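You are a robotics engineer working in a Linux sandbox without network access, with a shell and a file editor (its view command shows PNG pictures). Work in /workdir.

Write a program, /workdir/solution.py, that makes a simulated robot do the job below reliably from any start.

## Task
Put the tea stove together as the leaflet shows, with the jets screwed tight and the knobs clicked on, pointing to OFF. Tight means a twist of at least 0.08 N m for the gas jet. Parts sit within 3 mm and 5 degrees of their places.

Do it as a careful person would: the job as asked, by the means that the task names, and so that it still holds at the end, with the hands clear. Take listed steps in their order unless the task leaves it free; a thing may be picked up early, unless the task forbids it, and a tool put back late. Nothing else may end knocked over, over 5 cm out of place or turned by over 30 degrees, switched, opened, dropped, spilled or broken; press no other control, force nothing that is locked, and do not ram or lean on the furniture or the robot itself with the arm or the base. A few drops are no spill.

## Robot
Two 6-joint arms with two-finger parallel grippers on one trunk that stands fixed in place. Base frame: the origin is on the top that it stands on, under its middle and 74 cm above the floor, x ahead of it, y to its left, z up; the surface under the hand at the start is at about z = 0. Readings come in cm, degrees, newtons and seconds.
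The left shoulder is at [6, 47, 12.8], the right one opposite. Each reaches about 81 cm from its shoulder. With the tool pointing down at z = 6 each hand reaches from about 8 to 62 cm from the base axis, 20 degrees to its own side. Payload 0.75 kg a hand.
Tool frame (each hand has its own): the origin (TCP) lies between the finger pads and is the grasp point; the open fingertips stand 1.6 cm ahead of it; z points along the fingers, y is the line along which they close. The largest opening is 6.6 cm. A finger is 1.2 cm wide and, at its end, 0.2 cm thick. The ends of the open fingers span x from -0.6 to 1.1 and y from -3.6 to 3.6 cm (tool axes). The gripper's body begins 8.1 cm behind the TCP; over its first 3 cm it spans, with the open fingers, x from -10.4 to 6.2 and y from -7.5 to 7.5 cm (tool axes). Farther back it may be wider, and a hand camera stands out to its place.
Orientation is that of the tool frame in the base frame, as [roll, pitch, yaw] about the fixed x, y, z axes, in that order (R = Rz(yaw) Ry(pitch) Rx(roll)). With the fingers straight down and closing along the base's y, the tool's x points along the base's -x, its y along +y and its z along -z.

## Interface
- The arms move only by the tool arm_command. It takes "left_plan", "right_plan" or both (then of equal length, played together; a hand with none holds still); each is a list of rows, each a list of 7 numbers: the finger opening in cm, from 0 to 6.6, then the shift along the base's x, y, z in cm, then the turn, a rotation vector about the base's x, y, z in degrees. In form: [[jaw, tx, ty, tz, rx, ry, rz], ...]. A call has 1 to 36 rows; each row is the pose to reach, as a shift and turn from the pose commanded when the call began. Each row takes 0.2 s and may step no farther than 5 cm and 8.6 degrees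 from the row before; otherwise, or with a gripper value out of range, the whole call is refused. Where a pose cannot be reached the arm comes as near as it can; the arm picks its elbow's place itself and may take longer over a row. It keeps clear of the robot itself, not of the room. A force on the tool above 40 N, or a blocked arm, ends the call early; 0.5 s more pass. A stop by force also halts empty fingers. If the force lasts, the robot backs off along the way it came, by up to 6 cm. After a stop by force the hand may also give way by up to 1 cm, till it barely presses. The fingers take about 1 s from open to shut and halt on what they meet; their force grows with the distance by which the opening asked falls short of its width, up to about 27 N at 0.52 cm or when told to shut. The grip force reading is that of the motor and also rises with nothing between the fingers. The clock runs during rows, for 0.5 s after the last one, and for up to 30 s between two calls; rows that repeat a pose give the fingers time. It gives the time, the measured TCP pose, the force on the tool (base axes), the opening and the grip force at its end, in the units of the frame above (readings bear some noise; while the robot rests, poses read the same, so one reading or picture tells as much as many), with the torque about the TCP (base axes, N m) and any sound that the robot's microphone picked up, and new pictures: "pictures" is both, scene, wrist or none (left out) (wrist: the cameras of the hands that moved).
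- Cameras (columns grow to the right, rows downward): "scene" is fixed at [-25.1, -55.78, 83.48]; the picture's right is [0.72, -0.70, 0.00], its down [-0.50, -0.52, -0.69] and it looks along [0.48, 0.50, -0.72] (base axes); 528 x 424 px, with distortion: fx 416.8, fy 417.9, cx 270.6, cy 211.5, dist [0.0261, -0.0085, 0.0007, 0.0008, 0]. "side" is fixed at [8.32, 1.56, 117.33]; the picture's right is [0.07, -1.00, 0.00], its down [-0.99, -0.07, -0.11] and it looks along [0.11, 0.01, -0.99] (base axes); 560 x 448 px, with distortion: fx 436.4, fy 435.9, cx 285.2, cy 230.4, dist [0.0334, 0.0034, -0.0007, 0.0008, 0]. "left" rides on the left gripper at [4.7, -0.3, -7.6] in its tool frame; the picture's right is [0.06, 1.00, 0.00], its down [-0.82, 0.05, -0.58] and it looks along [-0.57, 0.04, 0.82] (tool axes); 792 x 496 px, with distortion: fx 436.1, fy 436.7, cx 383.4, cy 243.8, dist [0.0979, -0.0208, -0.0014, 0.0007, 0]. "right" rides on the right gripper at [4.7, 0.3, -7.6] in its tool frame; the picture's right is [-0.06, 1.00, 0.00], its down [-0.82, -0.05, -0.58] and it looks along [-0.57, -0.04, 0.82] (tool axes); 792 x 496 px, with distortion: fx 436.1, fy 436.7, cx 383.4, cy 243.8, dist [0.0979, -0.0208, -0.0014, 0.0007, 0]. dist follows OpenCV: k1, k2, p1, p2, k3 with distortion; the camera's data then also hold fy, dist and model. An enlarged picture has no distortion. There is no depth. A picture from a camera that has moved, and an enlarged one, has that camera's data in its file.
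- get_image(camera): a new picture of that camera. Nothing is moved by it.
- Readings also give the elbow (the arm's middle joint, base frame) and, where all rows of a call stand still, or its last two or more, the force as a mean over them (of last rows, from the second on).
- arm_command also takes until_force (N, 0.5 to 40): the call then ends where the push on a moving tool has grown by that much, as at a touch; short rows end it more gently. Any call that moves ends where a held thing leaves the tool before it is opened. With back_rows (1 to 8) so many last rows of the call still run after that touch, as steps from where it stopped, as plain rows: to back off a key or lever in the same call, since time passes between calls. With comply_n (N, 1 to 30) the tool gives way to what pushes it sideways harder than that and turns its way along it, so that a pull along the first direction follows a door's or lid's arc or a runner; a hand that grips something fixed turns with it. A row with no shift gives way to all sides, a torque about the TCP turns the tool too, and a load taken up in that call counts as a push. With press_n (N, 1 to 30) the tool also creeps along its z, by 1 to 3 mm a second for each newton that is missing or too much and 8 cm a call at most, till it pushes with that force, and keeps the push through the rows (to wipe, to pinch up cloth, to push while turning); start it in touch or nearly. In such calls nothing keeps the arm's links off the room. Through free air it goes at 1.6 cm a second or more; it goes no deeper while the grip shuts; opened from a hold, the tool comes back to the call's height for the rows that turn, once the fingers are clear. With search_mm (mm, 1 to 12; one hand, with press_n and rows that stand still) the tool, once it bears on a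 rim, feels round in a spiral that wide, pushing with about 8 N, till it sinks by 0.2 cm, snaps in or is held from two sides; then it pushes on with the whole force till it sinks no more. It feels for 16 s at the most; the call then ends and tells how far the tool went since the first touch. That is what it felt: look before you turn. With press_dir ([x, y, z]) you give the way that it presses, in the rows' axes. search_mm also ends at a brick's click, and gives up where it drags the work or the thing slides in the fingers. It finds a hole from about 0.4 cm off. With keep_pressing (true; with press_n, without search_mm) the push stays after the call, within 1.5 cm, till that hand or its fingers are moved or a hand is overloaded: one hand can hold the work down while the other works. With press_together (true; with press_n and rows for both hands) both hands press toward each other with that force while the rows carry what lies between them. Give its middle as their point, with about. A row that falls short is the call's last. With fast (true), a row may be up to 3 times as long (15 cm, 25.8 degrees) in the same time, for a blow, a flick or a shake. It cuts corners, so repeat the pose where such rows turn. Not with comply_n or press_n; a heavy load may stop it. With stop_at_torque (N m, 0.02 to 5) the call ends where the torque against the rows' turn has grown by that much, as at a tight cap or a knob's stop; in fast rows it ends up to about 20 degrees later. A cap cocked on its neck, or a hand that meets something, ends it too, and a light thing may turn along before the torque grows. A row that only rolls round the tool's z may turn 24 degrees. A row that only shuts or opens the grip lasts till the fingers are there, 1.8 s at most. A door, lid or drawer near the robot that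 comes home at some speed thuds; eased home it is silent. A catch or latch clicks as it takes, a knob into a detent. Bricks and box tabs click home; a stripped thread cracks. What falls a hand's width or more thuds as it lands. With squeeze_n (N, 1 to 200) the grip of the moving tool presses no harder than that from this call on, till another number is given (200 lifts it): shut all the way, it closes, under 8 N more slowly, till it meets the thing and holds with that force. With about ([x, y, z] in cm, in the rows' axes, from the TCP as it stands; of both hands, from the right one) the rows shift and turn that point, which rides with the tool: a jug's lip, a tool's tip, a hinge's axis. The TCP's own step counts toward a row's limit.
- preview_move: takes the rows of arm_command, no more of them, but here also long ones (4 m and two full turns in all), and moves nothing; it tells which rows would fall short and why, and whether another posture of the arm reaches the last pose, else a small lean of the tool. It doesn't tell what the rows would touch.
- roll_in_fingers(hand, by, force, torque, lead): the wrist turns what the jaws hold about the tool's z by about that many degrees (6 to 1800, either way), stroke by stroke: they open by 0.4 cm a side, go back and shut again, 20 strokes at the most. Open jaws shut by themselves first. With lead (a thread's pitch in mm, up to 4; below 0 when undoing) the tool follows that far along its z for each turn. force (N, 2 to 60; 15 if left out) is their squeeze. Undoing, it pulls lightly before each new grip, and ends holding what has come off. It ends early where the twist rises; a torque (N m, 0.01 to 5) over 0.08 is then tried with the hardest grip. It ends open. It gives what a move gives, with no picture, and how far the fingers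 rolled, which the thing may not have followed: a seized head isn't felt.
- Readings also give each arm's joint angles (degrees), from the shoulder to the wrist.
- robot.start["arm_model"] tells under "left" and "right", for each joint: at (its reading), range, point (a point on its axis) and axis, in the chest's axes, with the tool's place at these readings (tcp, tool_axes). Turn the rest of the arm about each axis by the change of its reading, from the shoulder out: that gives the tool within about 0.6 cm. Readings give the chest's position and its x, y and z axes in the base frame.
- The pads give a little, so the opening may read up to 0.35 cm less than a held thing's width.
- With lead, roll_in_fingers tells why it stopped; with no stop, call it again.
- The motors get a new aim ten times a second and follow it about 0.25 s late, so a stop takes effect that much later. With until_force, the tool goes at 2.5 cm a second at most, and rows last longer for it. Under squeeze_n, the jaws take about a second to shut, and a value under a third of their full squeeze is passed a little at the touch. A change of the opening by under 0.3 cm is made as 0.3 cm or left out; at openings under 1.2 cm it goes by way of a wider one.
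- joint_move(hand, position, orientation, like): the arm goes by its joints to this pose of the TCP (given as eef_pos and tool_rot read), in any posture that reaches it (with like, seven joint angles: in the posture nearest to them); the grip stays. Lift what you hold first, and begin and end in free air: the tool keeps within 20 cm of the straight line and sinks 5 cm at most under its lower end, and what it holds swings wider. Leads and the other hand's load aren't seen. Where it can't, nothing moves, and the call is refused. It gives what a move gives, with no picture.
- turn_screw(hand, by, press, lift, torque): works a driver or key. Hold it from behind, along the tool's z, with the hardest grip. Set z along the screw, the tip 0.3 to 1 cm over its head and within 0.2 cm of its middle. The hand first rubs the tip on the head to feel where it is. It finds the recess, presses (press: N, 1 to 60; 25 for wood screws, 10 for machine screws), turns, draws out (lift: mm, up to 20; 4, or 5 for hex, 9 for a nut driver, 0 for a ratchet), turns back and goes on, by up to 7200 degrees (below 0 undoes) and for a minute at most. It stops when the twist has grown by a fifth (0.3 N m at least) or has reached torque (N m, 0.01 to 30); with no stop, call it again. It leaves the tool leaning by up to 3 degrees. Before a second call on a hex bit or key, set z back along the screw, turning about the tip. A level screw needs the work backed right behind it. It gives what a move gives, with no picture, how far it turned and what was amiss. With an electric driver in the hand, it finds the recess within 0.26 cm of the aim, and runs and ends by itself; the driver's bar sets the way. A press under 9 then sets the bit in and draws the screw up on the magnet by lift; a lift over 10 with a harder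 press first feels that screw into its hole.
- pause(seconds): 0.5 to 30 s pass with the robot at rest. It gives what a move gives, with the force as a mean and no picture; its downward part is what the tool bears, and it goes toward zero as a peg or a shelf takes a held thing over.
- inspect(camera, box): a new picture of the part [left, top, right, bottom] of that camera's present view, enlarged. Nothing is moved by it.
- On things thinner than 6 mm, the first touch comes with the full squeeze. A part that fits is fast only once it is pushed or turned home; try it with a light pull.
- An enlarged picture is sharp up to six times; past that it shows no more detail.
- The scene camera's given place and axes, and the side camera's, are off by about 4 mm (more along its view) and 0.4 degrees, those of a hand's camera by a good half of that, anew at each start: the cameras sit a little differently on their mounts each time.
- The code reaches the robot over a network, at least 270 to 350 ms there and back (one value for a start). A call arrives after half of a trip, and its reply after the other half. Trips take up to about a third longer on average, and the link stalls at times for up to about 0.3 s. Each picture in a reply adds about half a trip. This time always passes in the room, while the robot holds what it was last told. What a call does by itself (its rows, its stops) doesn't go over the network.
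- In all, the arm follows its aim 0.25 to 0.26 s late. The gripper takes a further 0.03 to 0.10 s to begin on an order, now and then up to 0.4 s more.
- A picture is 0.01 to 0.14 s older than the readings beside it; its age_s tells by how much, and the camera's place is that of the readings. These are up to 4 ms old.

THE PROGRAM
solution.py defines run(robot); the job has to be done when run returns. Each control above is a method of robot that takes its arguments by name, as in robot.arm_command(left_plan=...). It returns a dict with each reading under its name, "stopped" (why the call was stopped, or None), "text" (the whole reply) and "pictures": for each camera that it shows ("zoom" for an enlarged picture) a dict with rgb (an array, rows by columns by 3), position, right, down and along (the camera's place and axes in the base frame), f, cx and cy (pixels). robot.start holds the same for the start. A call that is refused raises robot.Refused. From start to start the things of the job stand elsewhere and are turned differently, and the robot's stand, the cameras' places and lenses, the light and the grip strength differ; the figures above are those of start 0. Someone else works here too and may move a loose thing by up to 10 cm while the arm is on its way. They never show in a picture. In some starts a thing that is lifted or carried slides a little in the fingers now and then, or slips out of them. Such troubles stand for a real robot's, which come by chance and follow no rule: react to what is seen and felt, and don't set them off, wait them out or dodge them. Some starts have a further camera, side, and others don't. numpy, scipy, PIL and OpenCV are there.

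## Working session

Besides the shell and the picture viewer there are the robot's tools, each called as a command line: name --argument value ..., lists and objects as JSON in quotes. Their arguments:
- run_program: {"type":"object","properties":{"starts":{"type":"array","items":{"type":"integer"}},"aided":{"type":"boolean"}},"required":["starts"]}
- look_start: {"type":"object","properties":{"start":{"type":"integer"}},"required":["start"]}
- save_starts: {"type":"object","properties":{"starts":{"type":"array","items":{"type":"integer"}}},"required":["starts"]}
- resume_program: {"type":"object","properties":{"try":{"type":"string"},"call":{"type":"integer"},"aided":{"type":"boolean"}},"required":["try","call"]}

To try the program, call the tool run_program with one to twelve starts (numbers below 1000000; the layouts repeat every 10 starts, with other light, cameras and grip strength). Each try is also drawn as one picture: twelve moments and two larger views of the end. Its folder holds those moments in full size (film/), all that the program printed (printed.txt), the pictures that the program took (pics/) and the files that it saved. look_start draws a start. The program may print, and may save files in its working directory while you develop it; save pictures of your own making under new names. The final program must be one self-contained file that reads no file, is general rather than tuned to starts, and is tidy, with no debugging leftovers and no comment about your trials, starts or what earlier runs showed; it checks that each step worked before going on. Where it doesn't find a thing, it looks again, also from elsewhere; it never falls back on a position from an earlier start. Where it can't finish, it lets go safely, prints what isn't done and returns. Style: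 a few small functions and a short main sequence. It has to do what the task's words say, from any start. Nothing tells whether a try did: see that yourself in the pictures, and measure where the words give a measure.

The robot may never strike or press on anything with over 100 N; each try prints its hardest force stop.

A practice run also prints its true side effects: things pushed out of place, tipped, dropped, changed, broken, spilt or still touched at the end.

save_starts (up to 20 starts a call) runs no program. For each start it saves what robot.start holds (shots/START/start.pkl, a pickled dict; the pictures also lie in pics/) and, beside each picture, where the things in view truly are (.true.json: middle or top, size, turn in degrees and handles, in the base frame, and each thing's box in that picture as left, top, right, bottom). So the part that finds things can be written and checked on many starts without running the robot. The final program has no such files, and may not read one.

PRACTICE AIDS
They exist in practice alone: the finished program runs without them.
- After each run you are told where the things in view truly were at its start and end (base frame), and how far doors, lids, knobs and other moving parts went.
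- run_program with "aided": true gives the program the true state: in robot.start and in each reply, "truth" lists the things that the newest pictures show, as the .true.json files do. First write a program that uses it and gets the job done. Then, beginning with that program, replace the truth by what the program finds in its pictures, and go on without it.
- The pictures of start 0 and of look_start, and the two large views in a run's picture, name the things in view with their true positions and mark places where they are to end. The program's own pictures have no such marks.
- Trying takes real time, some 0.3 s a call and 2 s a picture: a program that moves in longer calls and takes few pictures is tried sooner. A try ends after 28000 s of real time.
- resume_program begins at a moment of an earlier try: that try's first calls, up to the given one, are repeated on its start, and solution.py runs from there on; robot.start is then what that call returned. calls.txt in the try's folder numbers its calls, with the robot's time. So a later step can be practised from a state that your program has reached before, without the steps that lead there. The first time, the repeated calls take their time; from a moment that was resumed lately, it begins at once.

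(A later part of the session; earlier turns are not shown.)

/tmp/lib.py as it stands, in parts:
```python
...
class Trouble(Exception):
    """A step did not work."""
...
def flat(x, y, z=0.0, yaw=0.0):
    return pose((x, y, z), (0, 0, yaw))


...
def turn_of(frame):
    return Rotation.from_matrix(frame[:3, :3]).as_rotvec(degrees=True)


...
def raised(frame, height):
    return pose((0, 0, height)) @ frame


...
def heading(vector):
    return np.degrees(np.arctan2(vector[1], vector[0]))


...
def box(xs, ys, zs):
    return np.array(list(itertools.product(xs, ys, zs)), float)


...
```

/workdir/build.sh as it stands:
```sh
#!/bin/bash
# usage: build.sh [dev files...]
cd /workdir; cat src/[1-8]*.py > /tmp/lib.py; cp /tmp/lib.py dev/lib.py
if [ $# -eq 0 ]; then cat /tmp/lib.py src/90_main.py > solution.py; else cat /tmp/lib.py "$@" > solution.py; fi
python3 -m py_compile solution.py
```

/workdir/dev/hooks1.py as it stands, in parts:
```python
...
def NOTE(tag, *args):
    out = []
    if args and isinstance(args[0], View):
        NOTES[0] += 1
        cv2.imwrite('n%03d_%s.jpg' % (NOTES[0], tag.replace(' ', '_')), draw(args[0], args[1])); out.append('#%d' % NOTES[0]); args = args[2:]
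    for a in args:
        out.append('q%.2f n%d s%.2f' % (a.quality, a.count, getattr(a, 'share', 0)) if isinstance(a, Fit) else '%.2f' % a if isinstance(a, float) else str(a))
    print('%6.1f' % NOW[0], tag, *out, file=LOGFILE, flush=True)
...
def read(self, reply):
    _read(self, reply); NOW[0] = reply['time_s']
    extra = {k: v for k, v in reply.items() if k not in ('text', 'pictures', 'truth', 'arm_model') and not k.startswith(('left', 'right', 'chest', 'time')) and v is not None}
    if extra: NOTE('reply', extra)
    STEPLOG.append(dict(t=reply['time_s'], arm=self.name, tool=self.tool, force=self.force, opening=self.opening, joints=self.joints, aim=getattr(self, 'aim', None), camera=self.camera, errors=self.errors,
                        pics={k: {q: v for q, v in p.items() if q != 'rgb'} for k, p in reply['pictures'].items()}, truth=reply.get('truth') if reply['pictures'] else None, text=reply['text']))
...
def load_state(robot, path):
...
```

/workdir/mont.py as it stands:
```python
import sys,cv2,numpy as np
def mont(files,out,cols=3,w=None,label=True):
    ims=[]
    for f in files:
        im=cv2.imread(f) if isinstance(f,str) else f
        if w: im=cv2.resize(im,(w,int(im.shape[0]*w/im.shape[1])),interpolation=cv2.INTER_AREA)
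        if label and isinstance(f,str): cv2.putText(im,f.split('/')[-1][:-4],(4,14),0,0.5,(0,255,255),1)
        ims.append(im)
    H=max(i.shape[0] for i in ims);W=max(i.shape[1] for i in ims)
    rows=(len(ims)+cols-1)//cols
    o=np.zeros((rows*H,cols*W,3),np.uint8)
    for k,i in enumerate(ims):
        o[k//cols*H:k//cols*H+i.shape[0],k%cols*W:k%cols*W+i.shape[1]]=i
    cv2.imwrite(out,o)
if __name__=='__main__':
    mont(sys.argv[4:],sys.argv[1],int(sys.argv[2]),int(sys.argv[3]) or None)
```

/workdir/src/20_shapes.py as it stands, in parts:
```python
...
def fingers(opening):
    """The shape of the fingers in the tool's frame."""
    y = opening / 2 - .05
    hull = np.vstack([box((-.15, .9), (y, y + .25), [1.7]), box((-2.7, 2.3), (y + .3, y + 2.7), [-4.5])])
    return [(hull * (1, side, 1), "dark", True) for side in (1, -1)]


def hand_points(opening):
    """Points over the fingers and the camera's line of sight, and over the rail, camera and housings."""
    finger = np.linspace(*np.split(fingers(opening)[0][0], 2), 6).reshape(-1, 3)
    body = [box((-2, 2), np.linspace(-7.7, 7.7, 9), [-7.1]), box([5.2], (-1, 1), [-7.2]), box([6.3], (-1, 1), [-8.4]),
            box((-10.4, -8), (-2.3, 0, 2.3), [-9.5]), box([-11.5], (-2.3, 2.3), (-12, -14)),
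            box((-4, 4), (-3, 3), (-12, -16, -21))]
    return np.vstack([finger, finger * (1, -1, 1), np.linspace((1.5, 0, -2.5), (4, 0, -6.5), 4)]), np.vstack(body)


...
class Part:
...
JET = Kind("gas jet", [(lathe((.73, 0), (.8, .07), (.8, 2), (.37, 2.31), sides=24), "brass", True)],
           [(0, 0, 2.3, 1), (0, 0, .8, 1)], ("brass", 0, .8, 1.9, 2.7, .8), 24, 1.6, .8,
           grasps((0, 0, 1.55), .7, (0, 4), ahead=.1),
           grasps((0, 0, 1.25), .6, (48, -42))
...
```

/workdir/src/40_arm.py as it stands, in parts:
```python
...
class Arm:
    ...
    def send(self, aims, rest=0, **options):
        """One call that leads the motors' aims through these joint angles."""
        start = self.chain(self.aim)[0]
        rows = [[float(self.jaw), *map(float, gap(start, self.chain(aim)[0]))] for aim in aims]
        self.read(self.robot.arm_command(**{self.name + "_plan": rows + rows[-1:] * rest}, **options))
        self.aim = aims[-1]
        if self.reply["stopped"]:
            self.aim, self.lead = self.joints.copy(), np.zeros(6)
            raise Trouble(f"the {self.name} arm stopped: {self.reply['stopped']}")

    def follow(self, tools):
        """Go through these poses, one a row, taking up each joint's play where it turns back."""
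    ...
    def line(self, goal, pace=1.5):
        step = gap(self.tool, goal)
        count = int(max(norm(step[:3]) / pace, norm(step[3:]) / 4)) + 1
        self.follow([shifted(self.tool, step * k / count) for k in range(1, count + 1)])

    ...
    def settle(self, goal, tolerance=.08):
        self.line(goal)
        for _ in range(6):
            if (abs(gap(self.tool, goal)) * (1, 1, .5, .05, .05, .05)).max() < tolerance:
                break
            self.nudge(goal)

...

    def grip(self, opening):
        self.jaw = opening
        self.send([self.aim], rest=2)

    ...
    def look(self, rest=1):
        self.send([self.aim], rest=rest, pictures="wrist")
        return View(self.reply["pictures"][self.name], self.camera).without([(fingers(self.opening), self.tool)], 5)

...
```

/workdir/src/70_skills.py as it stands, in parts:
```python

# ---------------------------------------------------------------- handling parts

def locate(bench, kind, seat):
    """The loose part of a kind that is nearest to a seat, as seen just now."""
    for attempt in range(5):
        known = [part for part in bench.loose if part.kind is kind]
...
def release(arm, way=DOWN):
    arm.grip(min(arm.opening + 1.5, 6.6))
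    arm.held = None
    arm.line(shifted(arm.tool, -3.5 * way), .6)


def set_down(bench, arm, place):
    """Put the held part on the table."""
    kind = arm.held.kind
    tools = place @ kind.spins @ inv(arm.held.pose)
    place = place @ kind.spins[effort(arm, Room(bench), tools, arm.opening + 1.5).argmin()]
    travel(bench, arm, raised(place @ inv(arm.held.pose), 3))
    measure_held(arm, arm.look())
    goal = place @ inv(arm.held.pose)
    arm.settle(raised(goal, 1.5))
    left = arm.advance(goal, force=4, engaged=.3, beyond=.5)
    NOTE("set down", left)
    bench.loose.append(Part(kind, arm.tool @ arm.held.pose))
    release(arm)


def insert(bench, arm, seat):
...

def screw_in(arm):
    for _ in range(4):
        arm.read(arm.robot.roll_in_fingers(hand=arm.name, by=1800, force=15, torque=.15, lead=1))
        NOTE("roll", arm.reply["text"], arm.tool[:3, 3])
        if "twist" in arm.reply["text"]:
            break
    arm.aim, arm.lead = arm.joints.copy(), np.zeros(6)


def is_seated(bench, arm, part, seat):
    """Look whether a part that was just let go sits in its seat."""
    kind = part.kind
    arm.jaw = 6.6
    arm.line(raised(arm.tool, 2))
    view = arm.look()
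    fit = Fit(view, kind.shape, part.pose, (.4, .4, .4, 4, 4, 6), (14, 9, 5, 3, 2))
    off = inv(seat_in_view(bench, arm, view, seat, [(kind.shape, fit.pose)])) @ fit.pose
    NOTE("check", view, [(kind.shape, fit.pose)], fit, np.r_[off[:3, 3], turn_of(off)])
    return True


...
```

View /workdir/v/m.png

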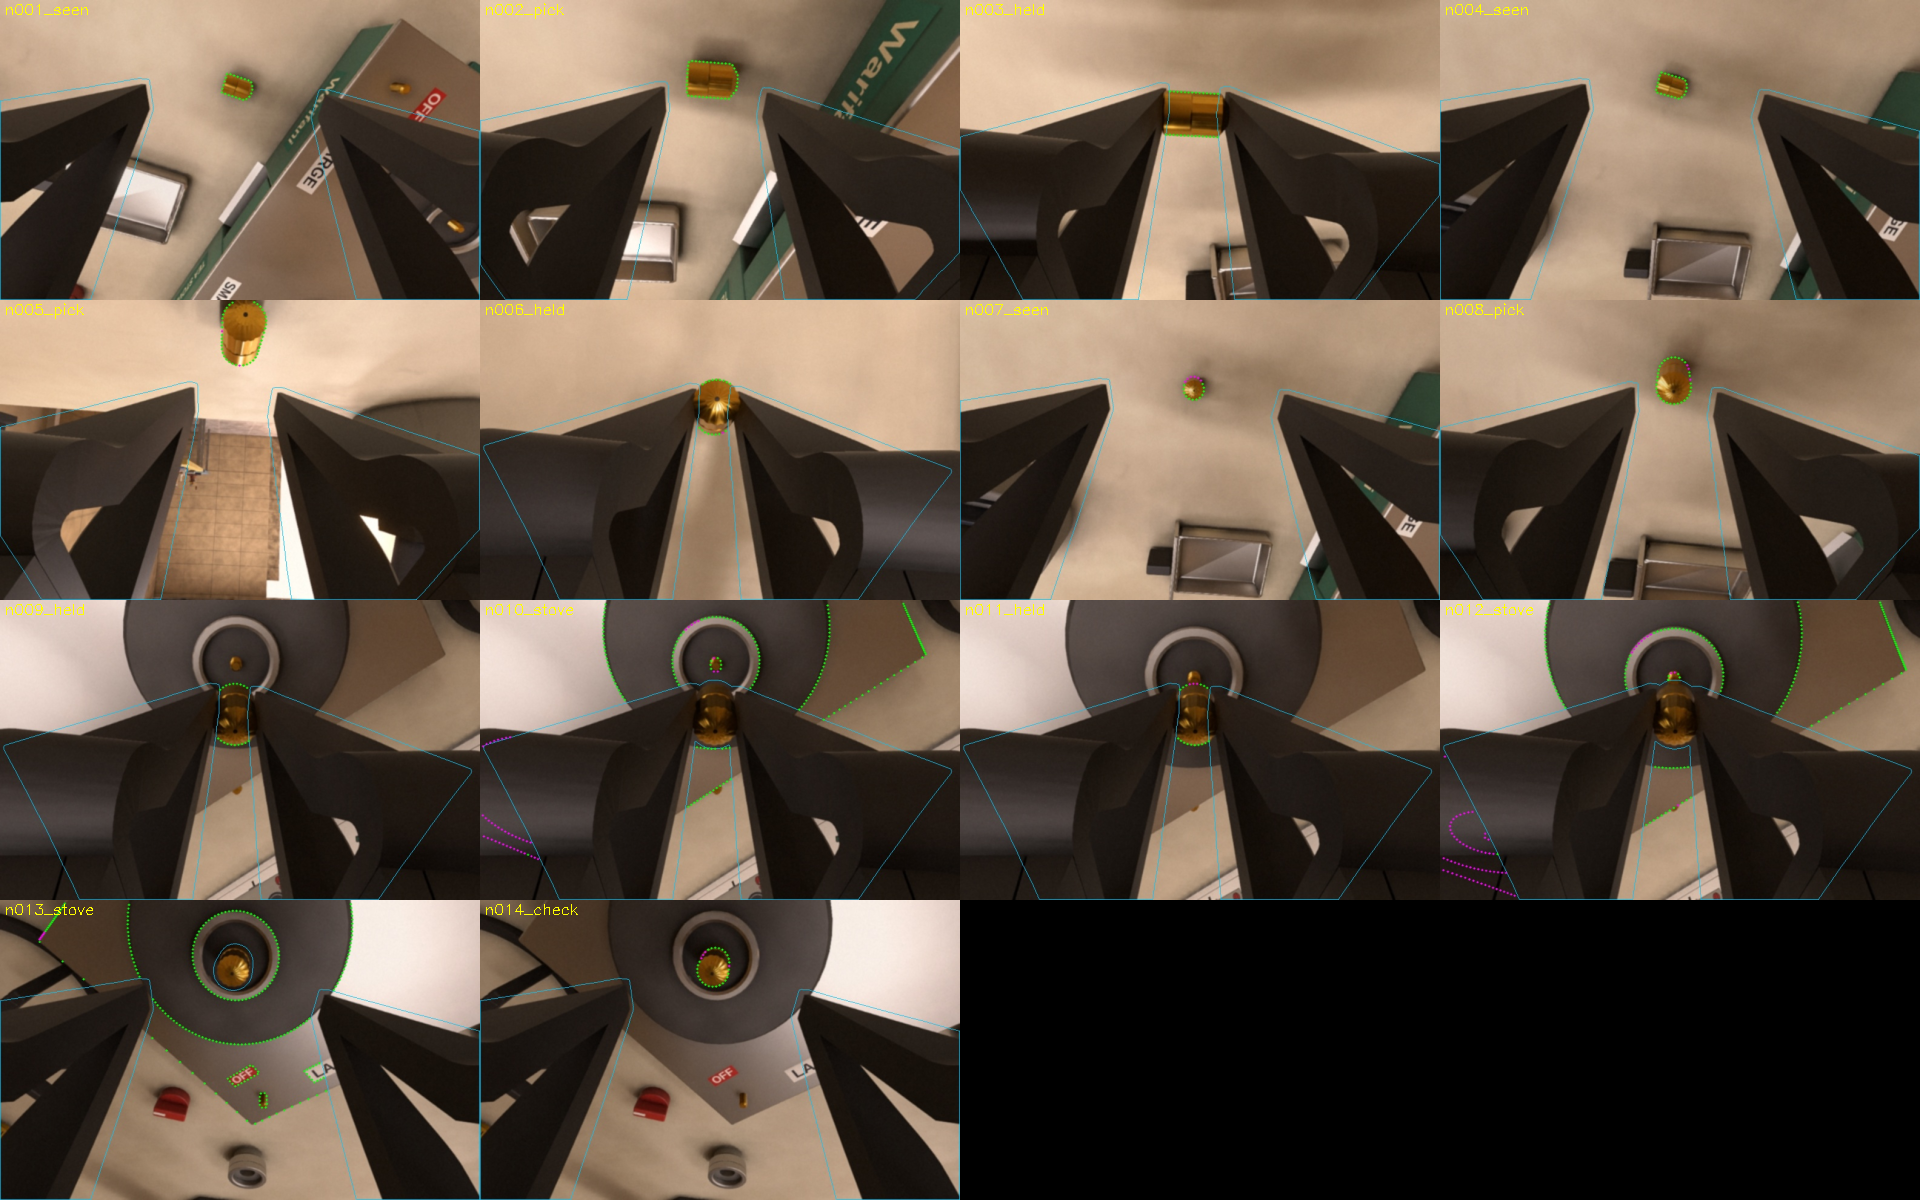

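```bash
cd /workdir/runs/016_start1; python3 - <<'E'
import pickle, numpy as np
np.set_printoptions(precision=2, suppress=True, linewidth=220)
S=pickle.load(open('steps.pkl','rb'))
for s in S:
    if 430<s['t']<545: print(s['t'], s['joints'], s['aim'], s['tool'][:3,3], s['force'], s['opening'])
for s in S:
    if s['t'] in (437.3,469.8,492.9): print(s['text']); print()
E
cat calls.txt | tail -14; ls film
```

```text
430.2 [42.41 28.54 75.82  2.74 74.09  1.9 ] [42.39 28.77 75.03  2.21 74.43  2.18] [42.04 13.35  8.69] [ 3.  -3.3  3.3] 1.48
431.2 [42.35 28.52 76.55  2.74 73.18  1.8 ] [42.35 28.52 75.41  2.21 74.1   2.14] [42.05 13.41  8.34] [ 2.1 -2.7  2.4] 1.48
432.3 [42.31 28.55 76.55  2.74 73.15  1.66] [42.32 28.97 75.39  2.21 73.92  2.11] [42.07 13.43  8.31] [-0.2 -1.2  3.5] 1.48
433.3 [42.31 28.59 76.73  2.84 72.92  1.92] [42.33 29.05 75.55  2.21 73.68  2.11] [42.04 13.41  8.19] [-5.8  5.1 -0.8] 1.48
434.3 [42.31 28.77 76.64  2.84 72.92  2.02] [42.33 29.13 75.7   2.21 73.44  2.12] [42.06 13.39  8.08] [-5.5  4.7  2.5] 1.48
435.3 [42.32 28.78 76.62  2.84 72.93  2.03] [42.33 29.22 75.86  2.21 73.2   2.12] [42.06 13.38  8.08] [-5.3  3.6  4.9] 1.48
436.3 [42.36 28.79 76.61  2.74 72.94  2.1 ] [42.33 29.3  76.01  2.21 72.96  2.12] [42.06 13.38  8.08] [-2.1  1.9  8.1] 1.48
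437.3 [42.31 28.77 76.63  2.85 72.93  1.92] [42.34 29.39 76.17  2.21 72.72  2.13] [42.06 13.39  8.08] [ 4.4 -5.9  7.5] 1.48
469.8 [  42.86   28.66   76.65    1.63   73.2  -174.87] [42.3  28.77 76.2   2.22 72.95  2.34] [41.95 13.42  8.17] [-0.5  1.3 -0.3] 1.48
492.9 [  42.99   28.63   76.68    1.24   73.44 -174.82] [42.3  28.77 76.2   2.22 72.95  2.34] [41.9  13.5   8.19] [0.8 0.3 2.3] 1.48
515.1 [  43.47   28.65   76.58    0.08   73.42 -174.81] [42.3  28.77 76.2   2.22 72.95  2.34] [41.93 13.44  8.24] [ 2.  -1.2  0.5] 1.52
536.7 [  43.89   28.63   76.69   -0.95   73.42 -174.79] [42.3  28.77 76.2   2.22 72.95  2.34] [41.89 13.46  8.21] [ 2.9 -1.  -0.4] 1.52
538.3 [  44.1    28.64   76.72   -1.05   73.49 -174.76] [  43.89   28.63   76.69   -0.95   73.42 -174.79] [41.77 13.38  8.19] [ 1.5 -2.   0.2] 3.0
540.3 [  44.41   27.62   73.34   -1.2    78.2  -174.7 ] [  43.89   28.63   76.69   -0.95   73.42 -174.79] [41.64 13.23 10.78] [ 2.3 -2.  -5.3] 3.0
541.5 [  44.52   26.71   70.78   -1.21   81.48 -174.76] [  43.83   26.25   72.14   -0.66   79.36 -175.25] [41.57 13.16 12.87] [ 1.5 -1.6 -5. ] 6.59
542.7 [  44.51   26.71   70.59   -1.19   81.87 -174.77] [  43.81   25.52   69.47   -0.62   82.76 -175.51] [41.54 13.2  12.97] [ 1.9 -2.3 -5.7] 6.59
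544.1 [  44.54   26.68   70.22   -1.21   82.06 -174.75] [  43.81   25.52   69.47   -0.62   82.76 -175.51] [41.59 13.13 13.18] [ 10.7 -11.8  -0.5] 6.59
time_s: 437.3
left_eef_pos: [41.73, 13.2, 8.31]
left_tool_rot: [-177.2, 1.6, 140.5]
left_wrist_force: [4.4, -5.9, 7.5]
left_wrist_torque: [0.28, 0.18, -0.03]
left_width: 1.48
left_grasp_force: 32.2
left_joint angles: [42.3, 28.8, 0.0, 76.7, 2.9, 72.9, 1.9]
left_elbow: [20.51, 33.81, 36.19]
right_eef_pos: [26.85, -46.83, 29.57]
right_tool_rot: [178.9, 0.5, 179.1]
right_wrist_force: [1.1, 0.9, 0.0]
right_wrist_torque: [-0.01, -0.01, -0.04]
right_width: 6.59
right_grasp_force: 0.0
right_joint angles: [-0.6, -27.2, 0.0, 103.0, 1.1, 103.7, 0.5]
right_elbow: [-2.4, -46.89, 42.21]
left joints allow a turn about the tool's z of: [170.0, -170.0]
chest position: [0.0, 0.0, 12.79]
chest axes: [[1.0, 0.0, 0.0001], [0.0, 1.0, 0.0], [-0.0001, 0.0, 1.0]]

time_s: 469.8
left_eef_pos: [41.6, 13.23, 8.38]
left_tool_rot: [178.3, -1.3, -37.2]
left_wrist_force: [-0.5, 1.3, -0.3]
left_wrist_torque: [-0.2, -0.08, 0.08]
left_width: 1.48
left_grasp_force: 15.8
left_joint angles: [42.8, 28.7, 0.0, 76.6, 1.6, 73.2, -174.8]
left_elbow: [20.42, 33.7, 36.3]
right_eef_pos: [26.85, -46.83, 29.57]
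right_tool_rot: [178.9, 0.5, 179.1]
right_wrist_force: [-0.5, 0.2, -0.2]
right_wrist_torque: [-0.02, 0.0, -0.03]
right_width: 6.59
right_grasp_force: 0.1
right_joint angles: [-0.6, -27.2, 0.0, 103.0, 1.1, 103.7, 0.5]
right_elbow: [-2.4, -46.89, 42.21]
chest position: [0.0, 0.0, 12.79]
chest axes: [[1.0, 0.0, 0.0], [0.0, 1.0, 0.0], [0.0, 0.0, 1.0]]
fingers rolled: 153.0
strokes: 5
stopped: the arm has no room for the strokes

time_s: 492.9
left_eef_pos: [41.54, 13.31, 8.39]
left_tool_rot: [178.7, -1.1, -37.4]
left_wrist_force: [0.8, 0.3, 2.3]
left_wrist_torque: [0.03, 0.28, 0.1]
left_width: 1.48
left_grasp_force: 12.4
left_joint angles: [43.0, 28.7, 0.0, 76.6, 1.2, 73.5, -174.8]
left_elbow: [20.3, 33.61, 36.29]
right_eef_pos: [26.85, -46.83, 29.57]
right_tool_rot: [178.9, 0.5, 179.1]
right_wrist_force: [0.3, 0.1, 0.4]
right_wrist_torque: [0.01, -0.03, 0.02]
right_width: 6.59
right_grasp_force: 0.1
right_joint angles: [-0.6, -27.2, 0.0, 103.0, 1.1, 103.7, 0.5]
right_elbow: [-2.4, -46.89, 42.21]
chest position: [0.0, 0.0, 12.79]
chest axes: [[1.0, 0.0, 0.0], [0.0, 1.0, 0.0], [0.0, 0.0, 1.0]]
fingers rolled: 3.0
strokes: 3
stopped: the arm has no room for the strokes

219 469.8 s roll_in_fingers
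220 492.9 s roll_in_fingers
221 515.1 s roll_in_fingers
222 536.7 s roll_in_fingers
223 538.3 s arm_command
224 540.3 s arm_command
225 541.5 s arm_command
226 542.7 s arm_command
227 544.1 s arm_command
228 545.1 s arm_command
229 546.2 s arm_command
230 547.2 s arm_command
231 548.5 s arm_command
232 549.5 s arm_command
00_259s.png
01_273s.png
02_287s.png
03_325s.png
04_342s.png
05_361s.png
06_383s.png
07_404s.png
08_425s.png
09_515s.png
10_543s.png
11_550s.png
```

```bash
cd /workdir; sed -n 119,124p runs/016_start1/calls.txt; grep -n "437.3" runs/016_start1/calls.txt; cat > dev/x1.py <<'E'
def run(robot):
    bench, _ = load_state(robot, '/workdir/runs/016_start1/state_259.9.pkl'); arm = bench.arms[0]
    def show(tag, r):
        arm.read(r); print(tag, r['time_s'], arm.joints, arm.tool[:3, 3], arm.force, r['left_wrist_torque'], arm.opening, r['left_grasp_force'], r['text'].split('chest axes')[1].split('\n', 1)[-1].replace('\n', ' | ') if '\n' in r['text'].split('chest axes')[1] else '')
    show('90', robot.roll_in_fingers(hand='left', by=90))
    show('180', robot.roll_in_fingers(hand='left', by=180))
    show('180 t', robot.roll_in_fingers(hand='left', by=180, torque=.15))
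    show('180 l', robot.roll_in_fingers(hand='left', by=180, lead=1))
E
./build.sh dev/hooks1.py dev/x1.py
```

```text
119 297.9 s arm_command
120 299.3 s arm_command
121 300.4 s arm_command
122 301.4 s arm_command
123 302.4 s arm_command
124 303.4 s arm_command
218:218 437.3 s arm_command
```

resume_program --try "016_start1" --call 218

```text
start 1: the program ran to its end; ended at 526 s after 4 calls; force stops 0; side effects: stove jet large is still touched; picture: runs/017_start1/film.png
truly, at the start (base frame, cm): pan support middle [49.2, 31.7, 3.3], turned 128.0 degrees; mixer cup middle [20.2, 30.1, 1.5], turned 53.0 degrees; large flame crown middle [16.6, -31.2, 1.0], turned 156.0 degrees; large burner cap middle [53.6, 46.7, 0.9], turned -110.0 degrees; pan support middle [36.7, -29.4, 3.3], turned 100.0 degrees; mixer cup middle [34.6, -46.8, 1.5], turned -84.0 degrees; small flame crown middle [42.9, 52.3, 1.0], turned 62.0 degrees; small burner cap middle [20.3, -44.0, 0.9], turned 3.0 degrees; spill pan middle [19.0, -0.4, 1.3], turned -79.0 degrees; gas jet middle [23.7, 13.5, 0.8], turned -168.0 degrees; gas knob middle [33.2, 30.1, 1.3], turned -54.0 degrees; gas jet middle [54.4, -15.6, 0.8], turned -73.0 degrees; gas knob middle [19.7, -14.6, 1.3], turned -42.0 degrees
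truly, at the end (base frame, cm): pan support middle [49.2, 31.7, 3.3], turned 128.0 degrees; mixer cup middle [20.2, 30.1, 1.5], turned 53.0 degrees; large flame crown middle [16.6, -31.2, 1.0], turned 156.0 degrees; large burner cap middle [53.6, 46.7, 0.9], turned -110.0 degrees; pan support middle [36.7, -29.4, 3.3], turned 100.0 degrees; mixer cup middle [34.6, -46.8, 1.5], turned -84.0 degrees; small flame crown middle [42.9, 52.3, 1.0], turned 62.0 degrees; small burner cap middle [20.3, -44.0, 0.9], turned 3.0 degrees; spill pan middle [19.0, -0.4, 1.3], turned -79.0 degrees; gas jet middle [41.9, 13.5, 6.9], turned 91.0 degrees; gas knob middle [33.2, 30.1, 1.3], turned -54.0 degrees; gas jet middle [54.4, -15.6, 0.8], turned -73.0 degrees; leaflet middle [73.3, 6.8, 13.3], turned -82.0 degrees
90 444.5 [ 42.14  28.66  77.06   2.69  72.46 -87.74] [42.16 13.56  7.96] [ 4.9 -4.1  3.4] [0.22, 0.15, -0.03] 2.48 0.1 fingers rolled: 90.0 | strokes: 2
180 478.3 [  42.38   28.74   76.86    2.73   72.39 -174.9 ] [42.09 13.33  7.99] [ 0.7 -0.4 -0.8] [-0.15, 0.14, 0.04] 1.48 15.3 fingers rolled: 63.0 | strokes: 4 | stopped: the arm has no room for the strokes
180 t 501.4 [  42.51   28.7    77.      2.45   72.62 -174.88] [41.98 13.42  7.96] [-1.9  3.8  0.6] [-0.19, 0.03, -0.01] 1.48 16.2 fingers rolled: 3.0 | strokes: 3 | stopped: the arm has no room for the strokes
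180 l 525.6 [  43.16   28.75   76.99    0.92   72.94 -174.76] [41.88 13.46  7.93] [-1.7  1.7  0.2] [-0.26, 0.03, 0.04] 1.48 15.6 fingers rolled: 3.0 | strokes: 3 | stopped: the arm has no room for the strokes
```

```bash
cd /workdir; cat > dev/x1.py <<'E'
def run(robot):
    bench, _ = load_state(robot, '/workdir/runs/016_start1/state_259.9.pkl'); arm = bench.arms[0]
    arm.aim = np.array([42.3, 28.77, 76.2, 2.22, 72.95, 2.34]); arm.jaw = 0
    def show(tag):
        r = arm.reply; print(tag, r['time_s'], arm.joints, arm.tool[:3, 3], arm.force, r['left_wrist_torque'], arm.opening, r['left_grasp_force'], r['text'].split('chest axes')[1].split('\n', 1)[-1].replace('\n', ' | ') if '\n' in r['text'].split('chest axes')[1] else '', r['stopped'])
    def roll(to, pace, **o):
        n = int(abs(to - arm.aim[5]) / pace) + 1
        try: arm.send([np.r_[arm.aim[:5], a] for a in np.linspace(arm.aim[5], to, n + 1)[1:]], **o)
        except Trouble as e: return True
    for k in range(7):
        stop = roll(-160, 12, stop_at_torque=.12); show('fwd')
        if stop: break
        arm.grip(2.6); roll(160, 22); show('back'); arm.grip(0); show('shut')
    arm.send([arm.aim], rest=3); show('rest')
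    arm.grip(3); arm.line(raised(arm.tool, 6)); arm.look()
E
./build.sh dev/hooks1.py dev/x1.py
```

```text
(no output)
```

resume_program --try "016_start1" --call 218

```text
start 1: the program ran to its end; ended at 490 s after 17 calls; force stops 0; side effects: none; picture: runs/018_start1/film.png
truly, at the start (base frame, cm): pan support middle [49.2, 31.7, 3.3], turned 128.0 degrees; mixer cup middle [20.2, 30.1, 1.5], turned 53.0 degrees; large flame crown middle [16.6, -31.2, 1.0], turned 156.0 degrees; large burner cap middle [53.6, 46.7, 0.9], turned -110.0 degrees; pan support middle [36.7, -29.4, 3.3], turned 100.0 degrees; mixer cup middle [34.6, -46.8, 1.5], turned -84.0 degrees; small flame crown middle [42.9, 52.3, 1.0], turned 62.0 degrees; small burner cap middle [20.3, -44.0, 0.9], turned 3.0 degrees; spill pan middle [19.0, -0.4, 1.3], turned -79.0 degrees; gas jet middle [23.7, 13.5, 0.8], turned -168.0 degrees; gas knob middle [33.2, 30.1, 1.3], turned -54.0 degrees; gas jet middle [54.4, -15.6, 0.8], turned -73.0 degrees; gas knob middle [19.7, -14.6, 1.3], turned -42.0 degrees
truly, at the end (base frame, cm): pan support middle [49.2, 31.7, 3.3], turned 128.0 degrees; mixer cup middle [20.2, 30.1, 1.5], turned 53.0 degrees; large flame crown middle [16.6, -31.2, 1.0], turned 156.0 degrees; large burner cap middle [53.6, 46.7, 0.9], turned -110.0 degrees; pan support middle [36.7, -29.4, 3.3], turned 100.0 degrees; mixer cup middle [34.6, -46.8, 1.5], turned -84.0 degrees; small flame crown middle [42.9, 52.3, 1.0], turned 62.0 degrees; small burner cap middle [20.3, -44.0, 0.9], turned 3.0 degrees; spill pan middle [19.0, -0.4, 1.3], turned -79.0 degrees; gas jet middle [41.9, 13.5, 6.7], turned -122.0 degrees; gas knob middle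 [33.2, 30.1, 1.3], turned -54.0 degrees; gas jet middle [54.4, -15.6, 0.8], turned -73.0 degrees; gas knob middle [19.7, -14.6, 1.3], turned -42.0 degrees; leaflet middle [73.3, 6.8, 13.3], turned -82.0 degrees
fwd 441.4 [  42.57   29.34   75.7     2.25   74.19 -159.48] [42.02 13.4   8.06] [-5.3  4.8  1.3] [-0.27, -0.02, 0.04] 1.48 32.1  None
back 446.8 [ 42.44  29.47  76.24   1.54  74.02 160.16] [42.1  13.81  7.69] [-6.5  6.5 -2.7] [-0.21, -0.11, 0.05] 2.55 0.0  None
shut 448.4 [ 42.72  29.48  76.13   1.56  74.35 160.33] [41.9  13.67  7.74] [-7.6  5.  -0.3] [-0.18, -0.2, 0.01] 1.44 31.8  None
fwd 455.4 [  42.65   29.85   75.64    2.33   74.8  -159.7 ] [41.79 13.49  7.67] [-10.6   8.8   0. ] [-0.35, -0.06, 0.04] 1.44 32.0  None
back 460.8 [ 42.46  29.57  75.92   1.53  74.26 159.98] [42.14 13.75  7.77] [-5.2  5.7 -2.1] [-0.1, 0.0, 0.0] 2.66 0.1  None
shut 462.6 [ 42.75  29.54  75.83   1.59  74.49 160.36] [41.94 13.58  7.84] [-2.   0.7  1.4] [0.04, 0.16, -0.01] 1.44 31.7  None
fwd 469.7 [  42.56   29.69   75.76    2.45   74.57 -159.43] [41.84 13.49  7.75] [-9.3  8.3 -0.5] [-0.39, -0.12, 0.05] 1.44 31.9  None
back 475.1 [ 42.44  29.6   76.17   1.7   74.14 159.82] [42.05 13.78  7.62] [-5.7  5.7 -2.6] [-0.1, -0.14, 0.02] 2.55 0.1  None
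shut 476.7 [ 42.72  29.57  76.19   1.56  74.19 160.23] [41.91 13.66  7.63] [-4.3  4.  -0.3] [-0.17, -0.09, 0.0] 1.44 31.9  None
fwd 483.5 [  42.54   29.63   76.18    3.14   73.93 -124.34] [41.71 13.32  7.58] [-2.2  2.2  0.8] [-0.02, -0.02, -0.06] 1.44 32.1 stopped in row 25 (left hand): the torque grew by the amount asked; the commanded pose is now the measured one stopped in row 25 (left hand): the torque grew by the amount asked; the commanded pose is now the measured one
rest 485.1 [  42.53   29.64   76.16    3.14   73.93 -124.25] [41.72 13.32  7.58] [-2.3  2.3  0.4] [-0.1, -0.13, -0.01] 1.44 32.3  None
```

```bash
cd /workdir; tail -8 runs/018_start1/calls.txt; cat > dev/x1.py <<'E'
def run(robot):
    bench, _ = load_state(robot, '/workdir/runs/016_start1/state_259.9.pkl'); arm = bench.arms[0]
    arm.aim = arm.joints.copy(); arm.jaw = 0
    def show(tag):
        r = arm.reply; print(tag, '%.1f %.1f' % (arm.aim[5], arm.joints[5]), r['left_wrist_torque'][2], r['left_grasp_force'], r['text'].split('chest axes')[1].split('\n', 1)[-1].replace('\n', ' | ') if '\n' in r['text'].split('chest axes')[1] else '')
    for d in (1, 1, 1, 1, 2, 2, 2, 4, 4, 8, 8, 8):
        arm.send([arm.aim - np.r_[0, 0, 0, 0, 0, d]], rest=1); show(d)
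    arm.grip(3); arm.line(raised(arm.tool, 6)); arm.look()
E
./build.sh dev/hooks1.py dev/x1.py
```

```text
228 471.3 s arm_command
229 475.1 s arm_command
230 476.7 s arm_command
231 483.5 s arm_command
232 485.1 s arm_command
233 486.7 s arm_command
234 488.5 s arm_command
235 489.7 s arm_command
```

resume_program --try "018_start1" --call 232

```text
start 1: the program ran to its end; ended at 505 s after 15 calls; force stops 0; side effects: none; picture: runs/019_start1/film.png
truly, at the start (base frame, cm): pan support middle [49.2, 31.7, 3.3], turned 128.0 degrees; mixer cup middle [20.2, 30.1, 1.5], turned 53.0 degrees; large flame crown middle [16.6, -31.2, 1.0], turned 156.0 degrees; large burner cap middle [53.6, 46.7, 0.9], turned -110.0 degrees; pan support middle [36.7, -29.4, 3.3], turned 100.0 degrees; mixer cup middle [34.6, -46.8, 1.5], turned -84.0 degrees; small flame crown middle [42.9, 52.3, 1.0], turned 62.0 degrees; small burner cap middle [20.3, -44.0, 0.9], turned 3.0 degrees; spill pan middle [19.0, -0.4, 1.3], turned -79.0 degrees; gas jet middle [23.7, 13.5, 0.8], turned -168.0 degrees; gas knob middle [33.2, 30.1, 1.3], turned -54.0 degrees; gas jet middle [54.4, -15.6, 0.8], turned -73.0 degrees; gas knob middle [19.7, -14.6, 1.3], turned -42.0 degrees
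truly, at the end (base frame, cm): pan support middle [49.2, 31.7, 3.3], turned 128.0 degrees; mixer cup middle [20.2, 30.1, 1.5], turned 53.0 degrees; large flame crown middle [16.6, -31.2, 1.0], turned 156.0 degrees; large burner cap middle [53.6, 46.7, 0.9], turned -110.0 degrees; pan support middle [36.7, -29.4, 3.3], turned 100.0 degrees; mixer cup middle [34.6, -46.8, 1.5], turned -84.0 degrees; small flame crown middle [42.9, 52.3, 1.0], turned 62.0 degrees; small burner cap middle [20.3, -44.0, 0.9], turned 3.0 degrees; spill pan middle [19.0, -0.4, 1.3], turned -79.0 degrees; gas jet middle [41.9, 13.5, 6.7], turned -122.0 degrees; gas knob middle [33.2, 30.1, 1.3], turned -54.0 degrees; gas jet middle [54.4, -15.6, 0.8], turned -73.0 degrees; gas knob middle [19.7, -14.6, 1.3], turned -42.0 degrees; leaflet middle [73.3, 6.8, 13.3], turned -82.0 degrees
1 -125.3 -124.2 0.08 32.1 
1 -126.3 -124.3 0.2 32.1 
1 -127.3 -125.2 0.24 31.7 
1 -128.3 -126.1 0.25 32.4 
2 -130.3 -128.4 0.24 31.5 
2 -132.3 -130.3 0.26 31.6 
2 -134.3 -132.6 0.22 32.1 
4 -138.3 -136.8 0.16 32.3 
4 -142.3 -141.1 0.12 32.0 
8 -150.3 -149.3 0.12 32.4 
8 -158.3 -157.7 0.1 31.9 
8 -166.3 -165.5 0.19 32.1
```

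```bash
cd /workdir; python3 - <<'E'
p='src/70_skills.py'; s=open(p).read()
a=s.index('def screw_in('); b=s.index('def is_seated(')
s=s[:a]+'''def screw_in(arm):
    """Turn the jet in strokes of the wrist, until it resists at once in a fresh grip."""
    start, total = arm.tool, 0
    for _ in range(10):
        turned, stopped = arm.roll(-155, 12, stop_at_torque=TWIST)
        total += turned
        NOTE("stroke", turned, stopped, arm.tool[:3, 3], arm.reply[arm.name + "_wrist_torque"])
        if stopped and turned < 40:
            return
        arm.grip(2.8)
        arm.roll(min(155, arm.joints[5] + (90 if stopped else 360)), 22)
        spin = turn_of(inv(start) @ arm.tool)
        arm.settle(raised(start @ flat(0, 0, 0, heading((inv(start) @ arm.tool)[:, 0])), -min(total / 5000, .2)), .1)
        arm.grip(0)
    raise Trouble("the gas jet does not get tight")


'''+s[b:]
s=s.replace("        spin = turn_of(inv(start) @ arm.tool)\n","")
s=s.replace('''# ---------------------------------------------------------------- handling parts
''','''# ---------------------------------------------------------------- handling parts

TWIST = .11  # N m, for the jets

''')
s=s.replace('''    bench.loose.append(Part(kind, arm.tool @ arm.held.pose))
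    release(arm)
''','''    bench.loose.append(Part(kind, arm.tool @ arm.held.pose))
    release(arm)
    return bench.loose[-1]
''')
s=s.replace('''    for _ in range(6):
        part = locate(bench, kind, seat)
''','''    part = None
    for _ in range(6):
        part = part or locate(bench, kind, seat)
''').replace("            set_down(bench, arm, place)\n","            part = set_down(bench, arm, place)\n")
open(p,'w').write(s)
p='src/40_arm.py'; s=open(p).read()
s=s.replace('''        if self.reply["stopped"]:
            self.aim, self.lead = self.joints.copy(), np.zeros(6)
            raise Trouble(f"the {self.name} arm stopped: {self.reply['stopped']}")
''','''        if self.reply["stopped"]:
            self.aim, self.lead = self.joints.copy(), np.zeros(6)
            if "torque grew" not in self.reply["stopped"]:
                raise Trouble(f"the {self.name} arm stopped: {self.reply['stopped']}")
''')
s=s.replace('''    def grip(self, opening):''','''    def roll(self, angle, pace, **options):
        """Turn the last joint alone; tell how far it went and whether a twist stopped it."""
        start = self.joints[5]
        self.send(np.linspace(self.aim, np.r_[self.aim[:5], angle], int(abs(angle - self.aim[5]) / pace) + 2)[1:], **options)
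        return abs(self.joints[5] - start), bool(self.reply["stopped"])

    def grip(self, opening):''')
open(p,'w').write(s)
p='src/20_shapes.py'; s=open(p).read()
s=s.replace('''    return [(hull * (1, side, 1), "dark", True) for side in (1, -1)]''','''    slide = box((-2, 2.3), (y + 2, y + 4.3), (-4.2, -6))
    return [(points * (1, side, 1), "dark", True) for points in (hull, slide) for side in (1, -1)]''')
s=s.replace('''    finger = np.linspace(*np.split(fingers(opening)[0][0], 2), 6).reshape(-1, 3)
''','''    hull, _, slide, _ = (points for points, _, _ in fingers(opening))
    finger = np.vstack([*np.linspace(*np.split(hull, 2), 6), slide[::2]])
''')
s=s.replace("(0, 4), ahead=.1)","(0, 4), ahead=.05)").replace("24, 1.6, .8,","24, 1.6, .75,")
open(p,'w').write(s)
E
echo "LAST = 13" > dev/last.py; ./build.sh dev/hooks1.py dev/last.py
```

```text
(no output)
```

resume_program --try "014_start1" --call 97

```text
start 1: the program ran to its end; ended at 917 s after 419 calls; force stops 0; side effects: none; picture: runs/020_start1/film.png
truly, at the start (base frame, cm): pan support middle [49.2, 31.7, 3.3], turned 128.0 degrees; mixer cup middle [20.2, 30.1, 1.5], turned 53.0 degrees; large flame crown middle [16.6, -31.2, 1.0], turned 156.0 degrees; large burner cap middle [53.6, 46.7, 0.9], turned -110.0 degrees; pan support middle [36.7, -29.4, 3.3], turned 100.0 degrees; mixer cup middle [34.6, -46.8, 1.5], turned -84.0 degrees; small flame crown middle [42.9, 52.3, 1.0], turned 62.0 degrees; small burner cap middle [20.3, -44.0, 0.9], turned 3.0 degrees; spill pan middle [19.0, -0.4, 1.3], turned -79.0 degrees; gas jet middle [23.7, 13.5, 0.8], turned -168.0 degrees; gas knob middle [33.2, 30.1, 1.3], turned -54.0 degrees; gas jet middle [54.4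, -15.6, 0.8], turned -73.0 degrees; gas knob middle [19.7, -14.6, 1.3], turned -42.0 degrees
truly, at the end (base frame, cm): pan support middle [49.2, 31.7, 3.3], turned 128.0 degrees; mixer cup middle [41.9, 13.6, 7.0], turned 65.0 degrees; large flame crown middle [12.4, -12.0, 1.0], turned -168.0 degrees; large burner cap middle [53.6, 46.7, 0.9], turned -110.0 degrees; pan support middle [36.7, -29.4, 3.3], turned 100.0 degrees; mixer cup middle [41.9, -3.5, 7.0], turned -46.0 degrees; small flame crown middle [42.9, 52.3, 1.0], turned 62.0 degrees; small burner cap middle [20.3, -44.0, 0.9], turned 3.0 degrees; spill pan middle [19.0, -0.4, 1.3], turned -79.0 degrees; gas jet middle [41.9, 13.5, 6.7], turned -119.0 degrees; gas knob middle [33.2, 30.1, 1.3], turned -54.0 degrees; gas jet middle [41.9, -3.5, 7.0], turned -12.0 degrees; gas knob middle [19.7, -14.6, 1.3], turned -42.0 degrees
TROUBLE the left arm stopped: stopped in row 1 (left hand): the held thing left the tool; the commanded pose is now the measured one
real 639s, cpu 20s, sim 917s, calls 421
```

```bash
cd /workdir/runs/020_start1; grep -v reply notes.txt | cut -c1-250; python3 ../../mont.py ../../v/m.png 5 384 $(ls n*.jpg | tail -n +19 | grep -v stove)
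```

```text
 259.9 STATE 0
 273.8 seen #1 1.4s gas jet 23.9,13.3,0.6 q1.00
 273.8 plan gas jet left [23.9  13.33  0.64] [-62.14  38.42   1.82 -15.78  -0.01  -0.     0.  ] [11.85 16.    0.8 ]
 281.4 pick #2 q1.00 n42 s1.00 [ 0.01 -0.05  0.01  0.   -0.06  0.19]
 294.9   adv 1.82:5 1.45:4 1.09:4 0.70:4 0.44:4 0.32:4 0.14:0 -0.11:3
 296.7 gripped 2.22 [ 0.09 -0.11  0.15  0.26 -0.28  0.05]
 302.8 held #3 q1.00 n29 s0.55 [-0.07  0.01  0.07  0.56 -0.07  0.59]
 314.3   adv 1.09:4 0.84:4 0.65:4 0.48:5 0.28:4 0.10:4 -0.08:5 -0.19:4 -0.23:10 -0.23:10
 314.3 set down -0.23
 317.9 plan gas jet left [13.04 16.    0.57] [ -75.71   32.      1.65 -104.98   -0.01  -48.14    0.  ] [13. 16.  0.]
 330.1 pick #4 q1.00 n40 s0.85 [-0.21 -0.09  0.17 -0.01  0.05  0.7 ]
 338.4   adv 1.76:4 1.36:2 0.97:3 0.61:3 0.35:4 0.20:4 -0.04:2
 340.2 gripped 1.48 [ 0.07 -0.06  0.01  0.39 -0.32 -0.12]
 350.9 held #5 q0.80 n19 s0.45 [-0.02 -0.09  0.07  0.41  1.86  3.79]
 366.4   adv 1.27:4 0.93:3 0.70:3 0.47:4 0.32:3 0.10:2 -0.01:3 -0.10:3 -0.17:6 -0.18:10 -0.18:4
 366.4 set down -0.18
 370.0 plan gas jet left [13.03 15.74  0.99] [-77.34  32.1    2.36   1.82  -0.42   0.1   -0.  ] seat
 383.9 pick #6 q0.91 n35 s1.00 [-0.04 -0.1  -0.01 -0.02  0.08 -2.34]
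 393.2   adv 1.79:3 1.49:4 1.05:4 0.69:4 0.47:5 0.27:6 0.16:4 -0.07:2
 395.0 gripped 1.48 [-0.   -0.01  0.07 -0.06  0.06  0.02]
 404.6 held #7 q1.00 n19 s0.40 [ 0.04  0.05 -0.13  0.76  0.89 -0.22]
 404.6 stove #8 q0.89 n182 s0.15 [ 0.    0.05  0.   -0.11  0.14  0.02]
 408.3 held #9 q0.94 n18 s0.38 [-0.01  0.    0.01  0.1  -0.    0.33]
 408.3 stove #10 q0.95 n185 s0.14 [ 0.06 -0.    0.01  0.37  0.57  0.32]
 419.6   adv 1.10:4 1.04:-1 0.78:4 0.63:2 0.68:-0 0.18:2 0.17:7 0.17:5
 419.6 inserted 0.17 [-0.   -0.02 -0.17  0.1  -0.35  0.17]
 423.2 stroke 156.35 False [42.01 13.38  8.01] [-0.18, -0.1, 0.03]
 442.4 stroke 309.35 False [42.1  13.39  7.77] [-0.21, -0.05, 0.07]
 460.4 stroke 309.93 False [42.11 13.4   8.26] [-0.37, -0.12, 0.1]
 476.5 stroke 309.61 False [42.19 13.32  7.95] [0.04, 0.26, 0.13]
 489.4 stroke 45.09 True [41.9  13.14  7.62] [0.11, 0.15, -0.11]
 499.4 stroke 9.86 True [42.08 13.18  7.62] [0.1, 0.22, -0.03]
 505.6 stove #11 q0.95 n265 s0.09 [-0.06 -0.03  0.02 -0.05  0.08 -0.23]
 505.6 check #12 q0.93 n29 s1.00 [-0.1   0.28 -0.25  7.06 -0.57 44.82]
 505.6 STATE 1
 522.2 seen #13 1.6s gas jet 54.7,-15.7,0.7 q1.00
 522.2 plan gas jet right [ 54.67 -15.73   0.68] [ 32.89  57.28   1.74 163.64   0.01  15.     0.  ] [ 53.   -38.85   0.8 ]
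 536.4 pick #14 q0.95 n42 s1.00 [-0.09  0.   -0.1   0.04  0.01  0.53]
 549.9   adv 1.67:5 1.14:5 0.64:4 0.34:1 0.32:2 -0.02:5
 551.6 gripped 2.22 [ 0.04  0.05  0.02  0.23 -0.14 -0.13]
 572.5 held #15 q1.00 n28 s0.52 [-0.06  0.01  0.01 -0.93  0.95 -0.58]
 585.7   adv 1.12:5 0.89:5 0.60:4 0.48:5 0.32:4 0.20:4 -0.01:4 -0.17:4 -0.22:8 -0.24:10 -0.23:7
 585.7 set down -0.24
 589.3 plan gas jet right [ 52.95 -39.99   0.57] [  7.48  47.35   1.66  82.52   0.07 -47.76  -0.03] [ 49. -44.   0.]
 600.8 pick #16 q0.91 n47 s1.00 [-0.07  0.13  0.16  0.04  0.   -0.88]
 610.1   adv 1.92:4 1.57:3 1.14:4 0.78:3 0.58:4 0.28:3 0.16:3 -0.03:4
 611.7 gripped 1.44 [-0.15 -0.02  0.06 -0.2   0.27  0.18]
 628.3 held #17 q1.00 n19 s0.44 [-0.05 -0.17  0.01  0.24 -0.27 -1.14]
 640.6   adv 1.18:4 0.94:4 0.70:4 0.53:4 0.38:3 0.24:4 0.06:4 -0.12:5 -0.13:6 -0.14:8 -0.13:4
 640.6 set down -0.14
 644.2 plan gas jet right [ 49.03 -43.95   1.02] [ 4.05 43.11  2.42 -4.38 -0.25 -4.32  0.01] seat
 654.8 pick #18 q1.00 n37 s1.00 [ 0.04 -0.01 -0.02 -0.05  0.05 -1.7 ]
 663.1   adv 1.88:4 1.45:5 1.08:5 0.74:4 0.36:2 0.34:1 0.02:1
 664.7 gripped 1.44 [-0.03  0.04 -0.    0.15  0.19 -0.36]
 674.1 held #19 q1.00 n18 s0.38 [ 0.   -0.04 -0.06 -0.32  0.71 -0.07]
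 674.1 stove #20 q0.97 n195 s0.16 [ 0.01  0.    0.03 -0.01 -0.05  0.06]
 678.7 held #21 q0.95 n19 s0.40 [-0.    0.    0.01 -0.28  0.38  0.45]
 678.7 stove #22 q0.99 n162 s0.12 [ 0.02  0.02  0.01  0.02 -0.02  0.05]
 692.2   adv 0.96:3 0.87:2 0.56:4 0.52:3 0.38:4 0.36:1 0.23:7 0.23:-3
 692.2 inserted 0.23 [-0.01  0.01 -0.23  0.26 -0.25 -0.09]
 693.4 stroke 6.11 True [42.06 -3.56  8.27] [-0.22, 0.2, 0.0]
 700.0 stove #23 q1.00 n296 s0.25 [ 0.01 -0.02  0.01 -0.01  0.02 -0.01]
 700.0 check #24 q0.83 n30 s1.00 [   0.28    0.25   -0.09    8.3     6.8  -177.66]
 700.0 STATE 2
 714.7 seen #25 1.3s mixer cup 20.3,29.9,1.6 q0.92
 714.7 plan mixer cup left [20.27 29.94  1.58] [-50.16  22.54   2.86  -4.46   0.02   0.     0.  ] seat
 720.9 pick #26 q0.92 n201 s1.00 [-0.01  0.01  0.01  0.1   0.05 -1.2 ]
 729.1   adv 1.86:4 1.43:5 1.12:5 0.76:4 0.46:5 0.25:5 0.05:4
 730.9 gripped 4.59 [ 0.13 -0.01  0.04  0.07 -0.54 -0.16]
 740.7 held #27 q0.90 n205 s0.81 [-0.01 -0.05 -0.01  0.09  0.06  0.22]
 740.7 stove #28 q0.95 n153 s0.12 [ 0.05 -0.02  0.02  0.3   0.56  0.33]
 746.3 held #29 q0.93 n205 s0.81 [-0.    0.   -0.   -0.07 -0.04 -0.04]
 746.3 stove #30 q0.95 n166 s0.13 [ 0.01  0.05 -0.   -0.02  0.16  0.06]
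 757.6   adv 1.14:1 0.51:1 0.25:-0 0.17:4 0.06:4 0.05:7 0.02:11 0.03:0
 757.6 inserted 0.02 [-0.02 -0.05 -0.03 -0.13  0.23 -0.17]
 763.6 stove #31 q1.00 n234 s0.20 [ 0.01  0.07  0.   -0.1   0.08 -0.03]
 763.6 check #32 q0.96 n178 s1.00 [ 0.05  0.06  0.03  0.01 -0.34 15.63]
 763.6 STATE 3
 775.0 seen #33 1.6s mixer cup 34.7,-46.8,1.3 q0.92
 775.0 plan mixer cup right [ 34.69 -46.84   1.35] [  0.35  28.81   2.73  10.01  -0.   -11.99   0.  ] seat
 782.0 pick #34 q0.91 n206 s1.00 [-0.02  0.01  0.2   0.13  0.1  -0.35]
 791.3   adv 1.92:6 1.44:5 1.03:6 0.71:5 0.56:5 0.39:6 0.09:5 -0.02:5
 792.9 gripped 4.51 [ 0.    0.04  0.06  0.07 -0.04 -0.26]
 806.0 held #35 q0.99 n200 s0.81 [ 0.   -0.04 -0.04  0.23  0.03  0.86]
 806.0 stove #36 q1.00 n105 s0.08 [ 0.02  0.01  0.01  0.02  0.03 -0.04]
 811.8 held #37 q0.98 n199 s0.81 [-0.   -0.    0.    0.1  -0.03  0.4 ]
 811.8 stove #38 q1.00 n103 s0.07 [ 0.02 -0.    0.02 -0.03  0.01 -0.03]
 824.1   adv 0.80:-0 0.64:2 0.63:0 0.33:1 0.25:2 0.11:2 0.05:7 0.04:7 0.04:8 0.05:3
 824.1 inserted 0.04 [ 0.08 -0.02 -0.05  0.11  0.16  0.46]
 830.4 stove #39 q1.00 n191 s0.15 [-0.02 -0.01  0.03 -0.09 -0.03 -0.07]
 830.4 check #40 q0.96 n144 s0.78 [ 0.02  0.06  0.02 -0.06 -0.29 45.03]
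 830.4 STATE 4
 837.3 seen #41 1.6s large flame crown 16.8,-31.2,0.9 q0.85; gas knob 19.8,-14.5,1.2 q1.00
 837.3 plan large flame crown right [ 16.83 -31.17   0.87] [55.69 19.48  2.1   4.65 -0.02  0.04 -0.  ] [ 13. -12.   0.]
 843.8 pick #42 q0.77 n161 s1.00 [-0.03 -0.01  0.07  0.02  0.27  0.64]
 853.1   adv 1.81:5 1.36:6 0.94:6 0.63:6 0.52:6 0.33:4 0.12:5 -0.05:5
 854.7 gripped 5.62 [ 0.07  0.04  0.07 -0.   -0.35  0.04]
 863.1 held #43 q0.73 n166 s0.82 [-0.05  0.05  0.03  0.05 -0.4   0.72]
 877.3   adv 1.03:2 0.78:0 0.59:0 0.51:2 0.12:2 -0.04:2 -0.09:8 -0.09:4
 877.3 set down -0.09
 881.0 plan large flame crown left [ 12.87 -12.22   0.91] [-83.35  59.7    2.24   8.56   0.73 -12.59  -0.08] seat
 902.5 pick #44 q0.77 n139 s0.86 [ 0.15 -0.2   0.05  0.35  0.12 -1.62]
 910.8   adv 2.05:3 0.22:1 0.01:-0
 912.4 gripped 5.66 [ 0.02  0.11 -0.01 -0.49 -0.5  -0.37]
 917.0 TROUBLE the left arm stopped: stopped in row 1 (left hand): the held thing left the tool; the commanded pose is now the measured one
```

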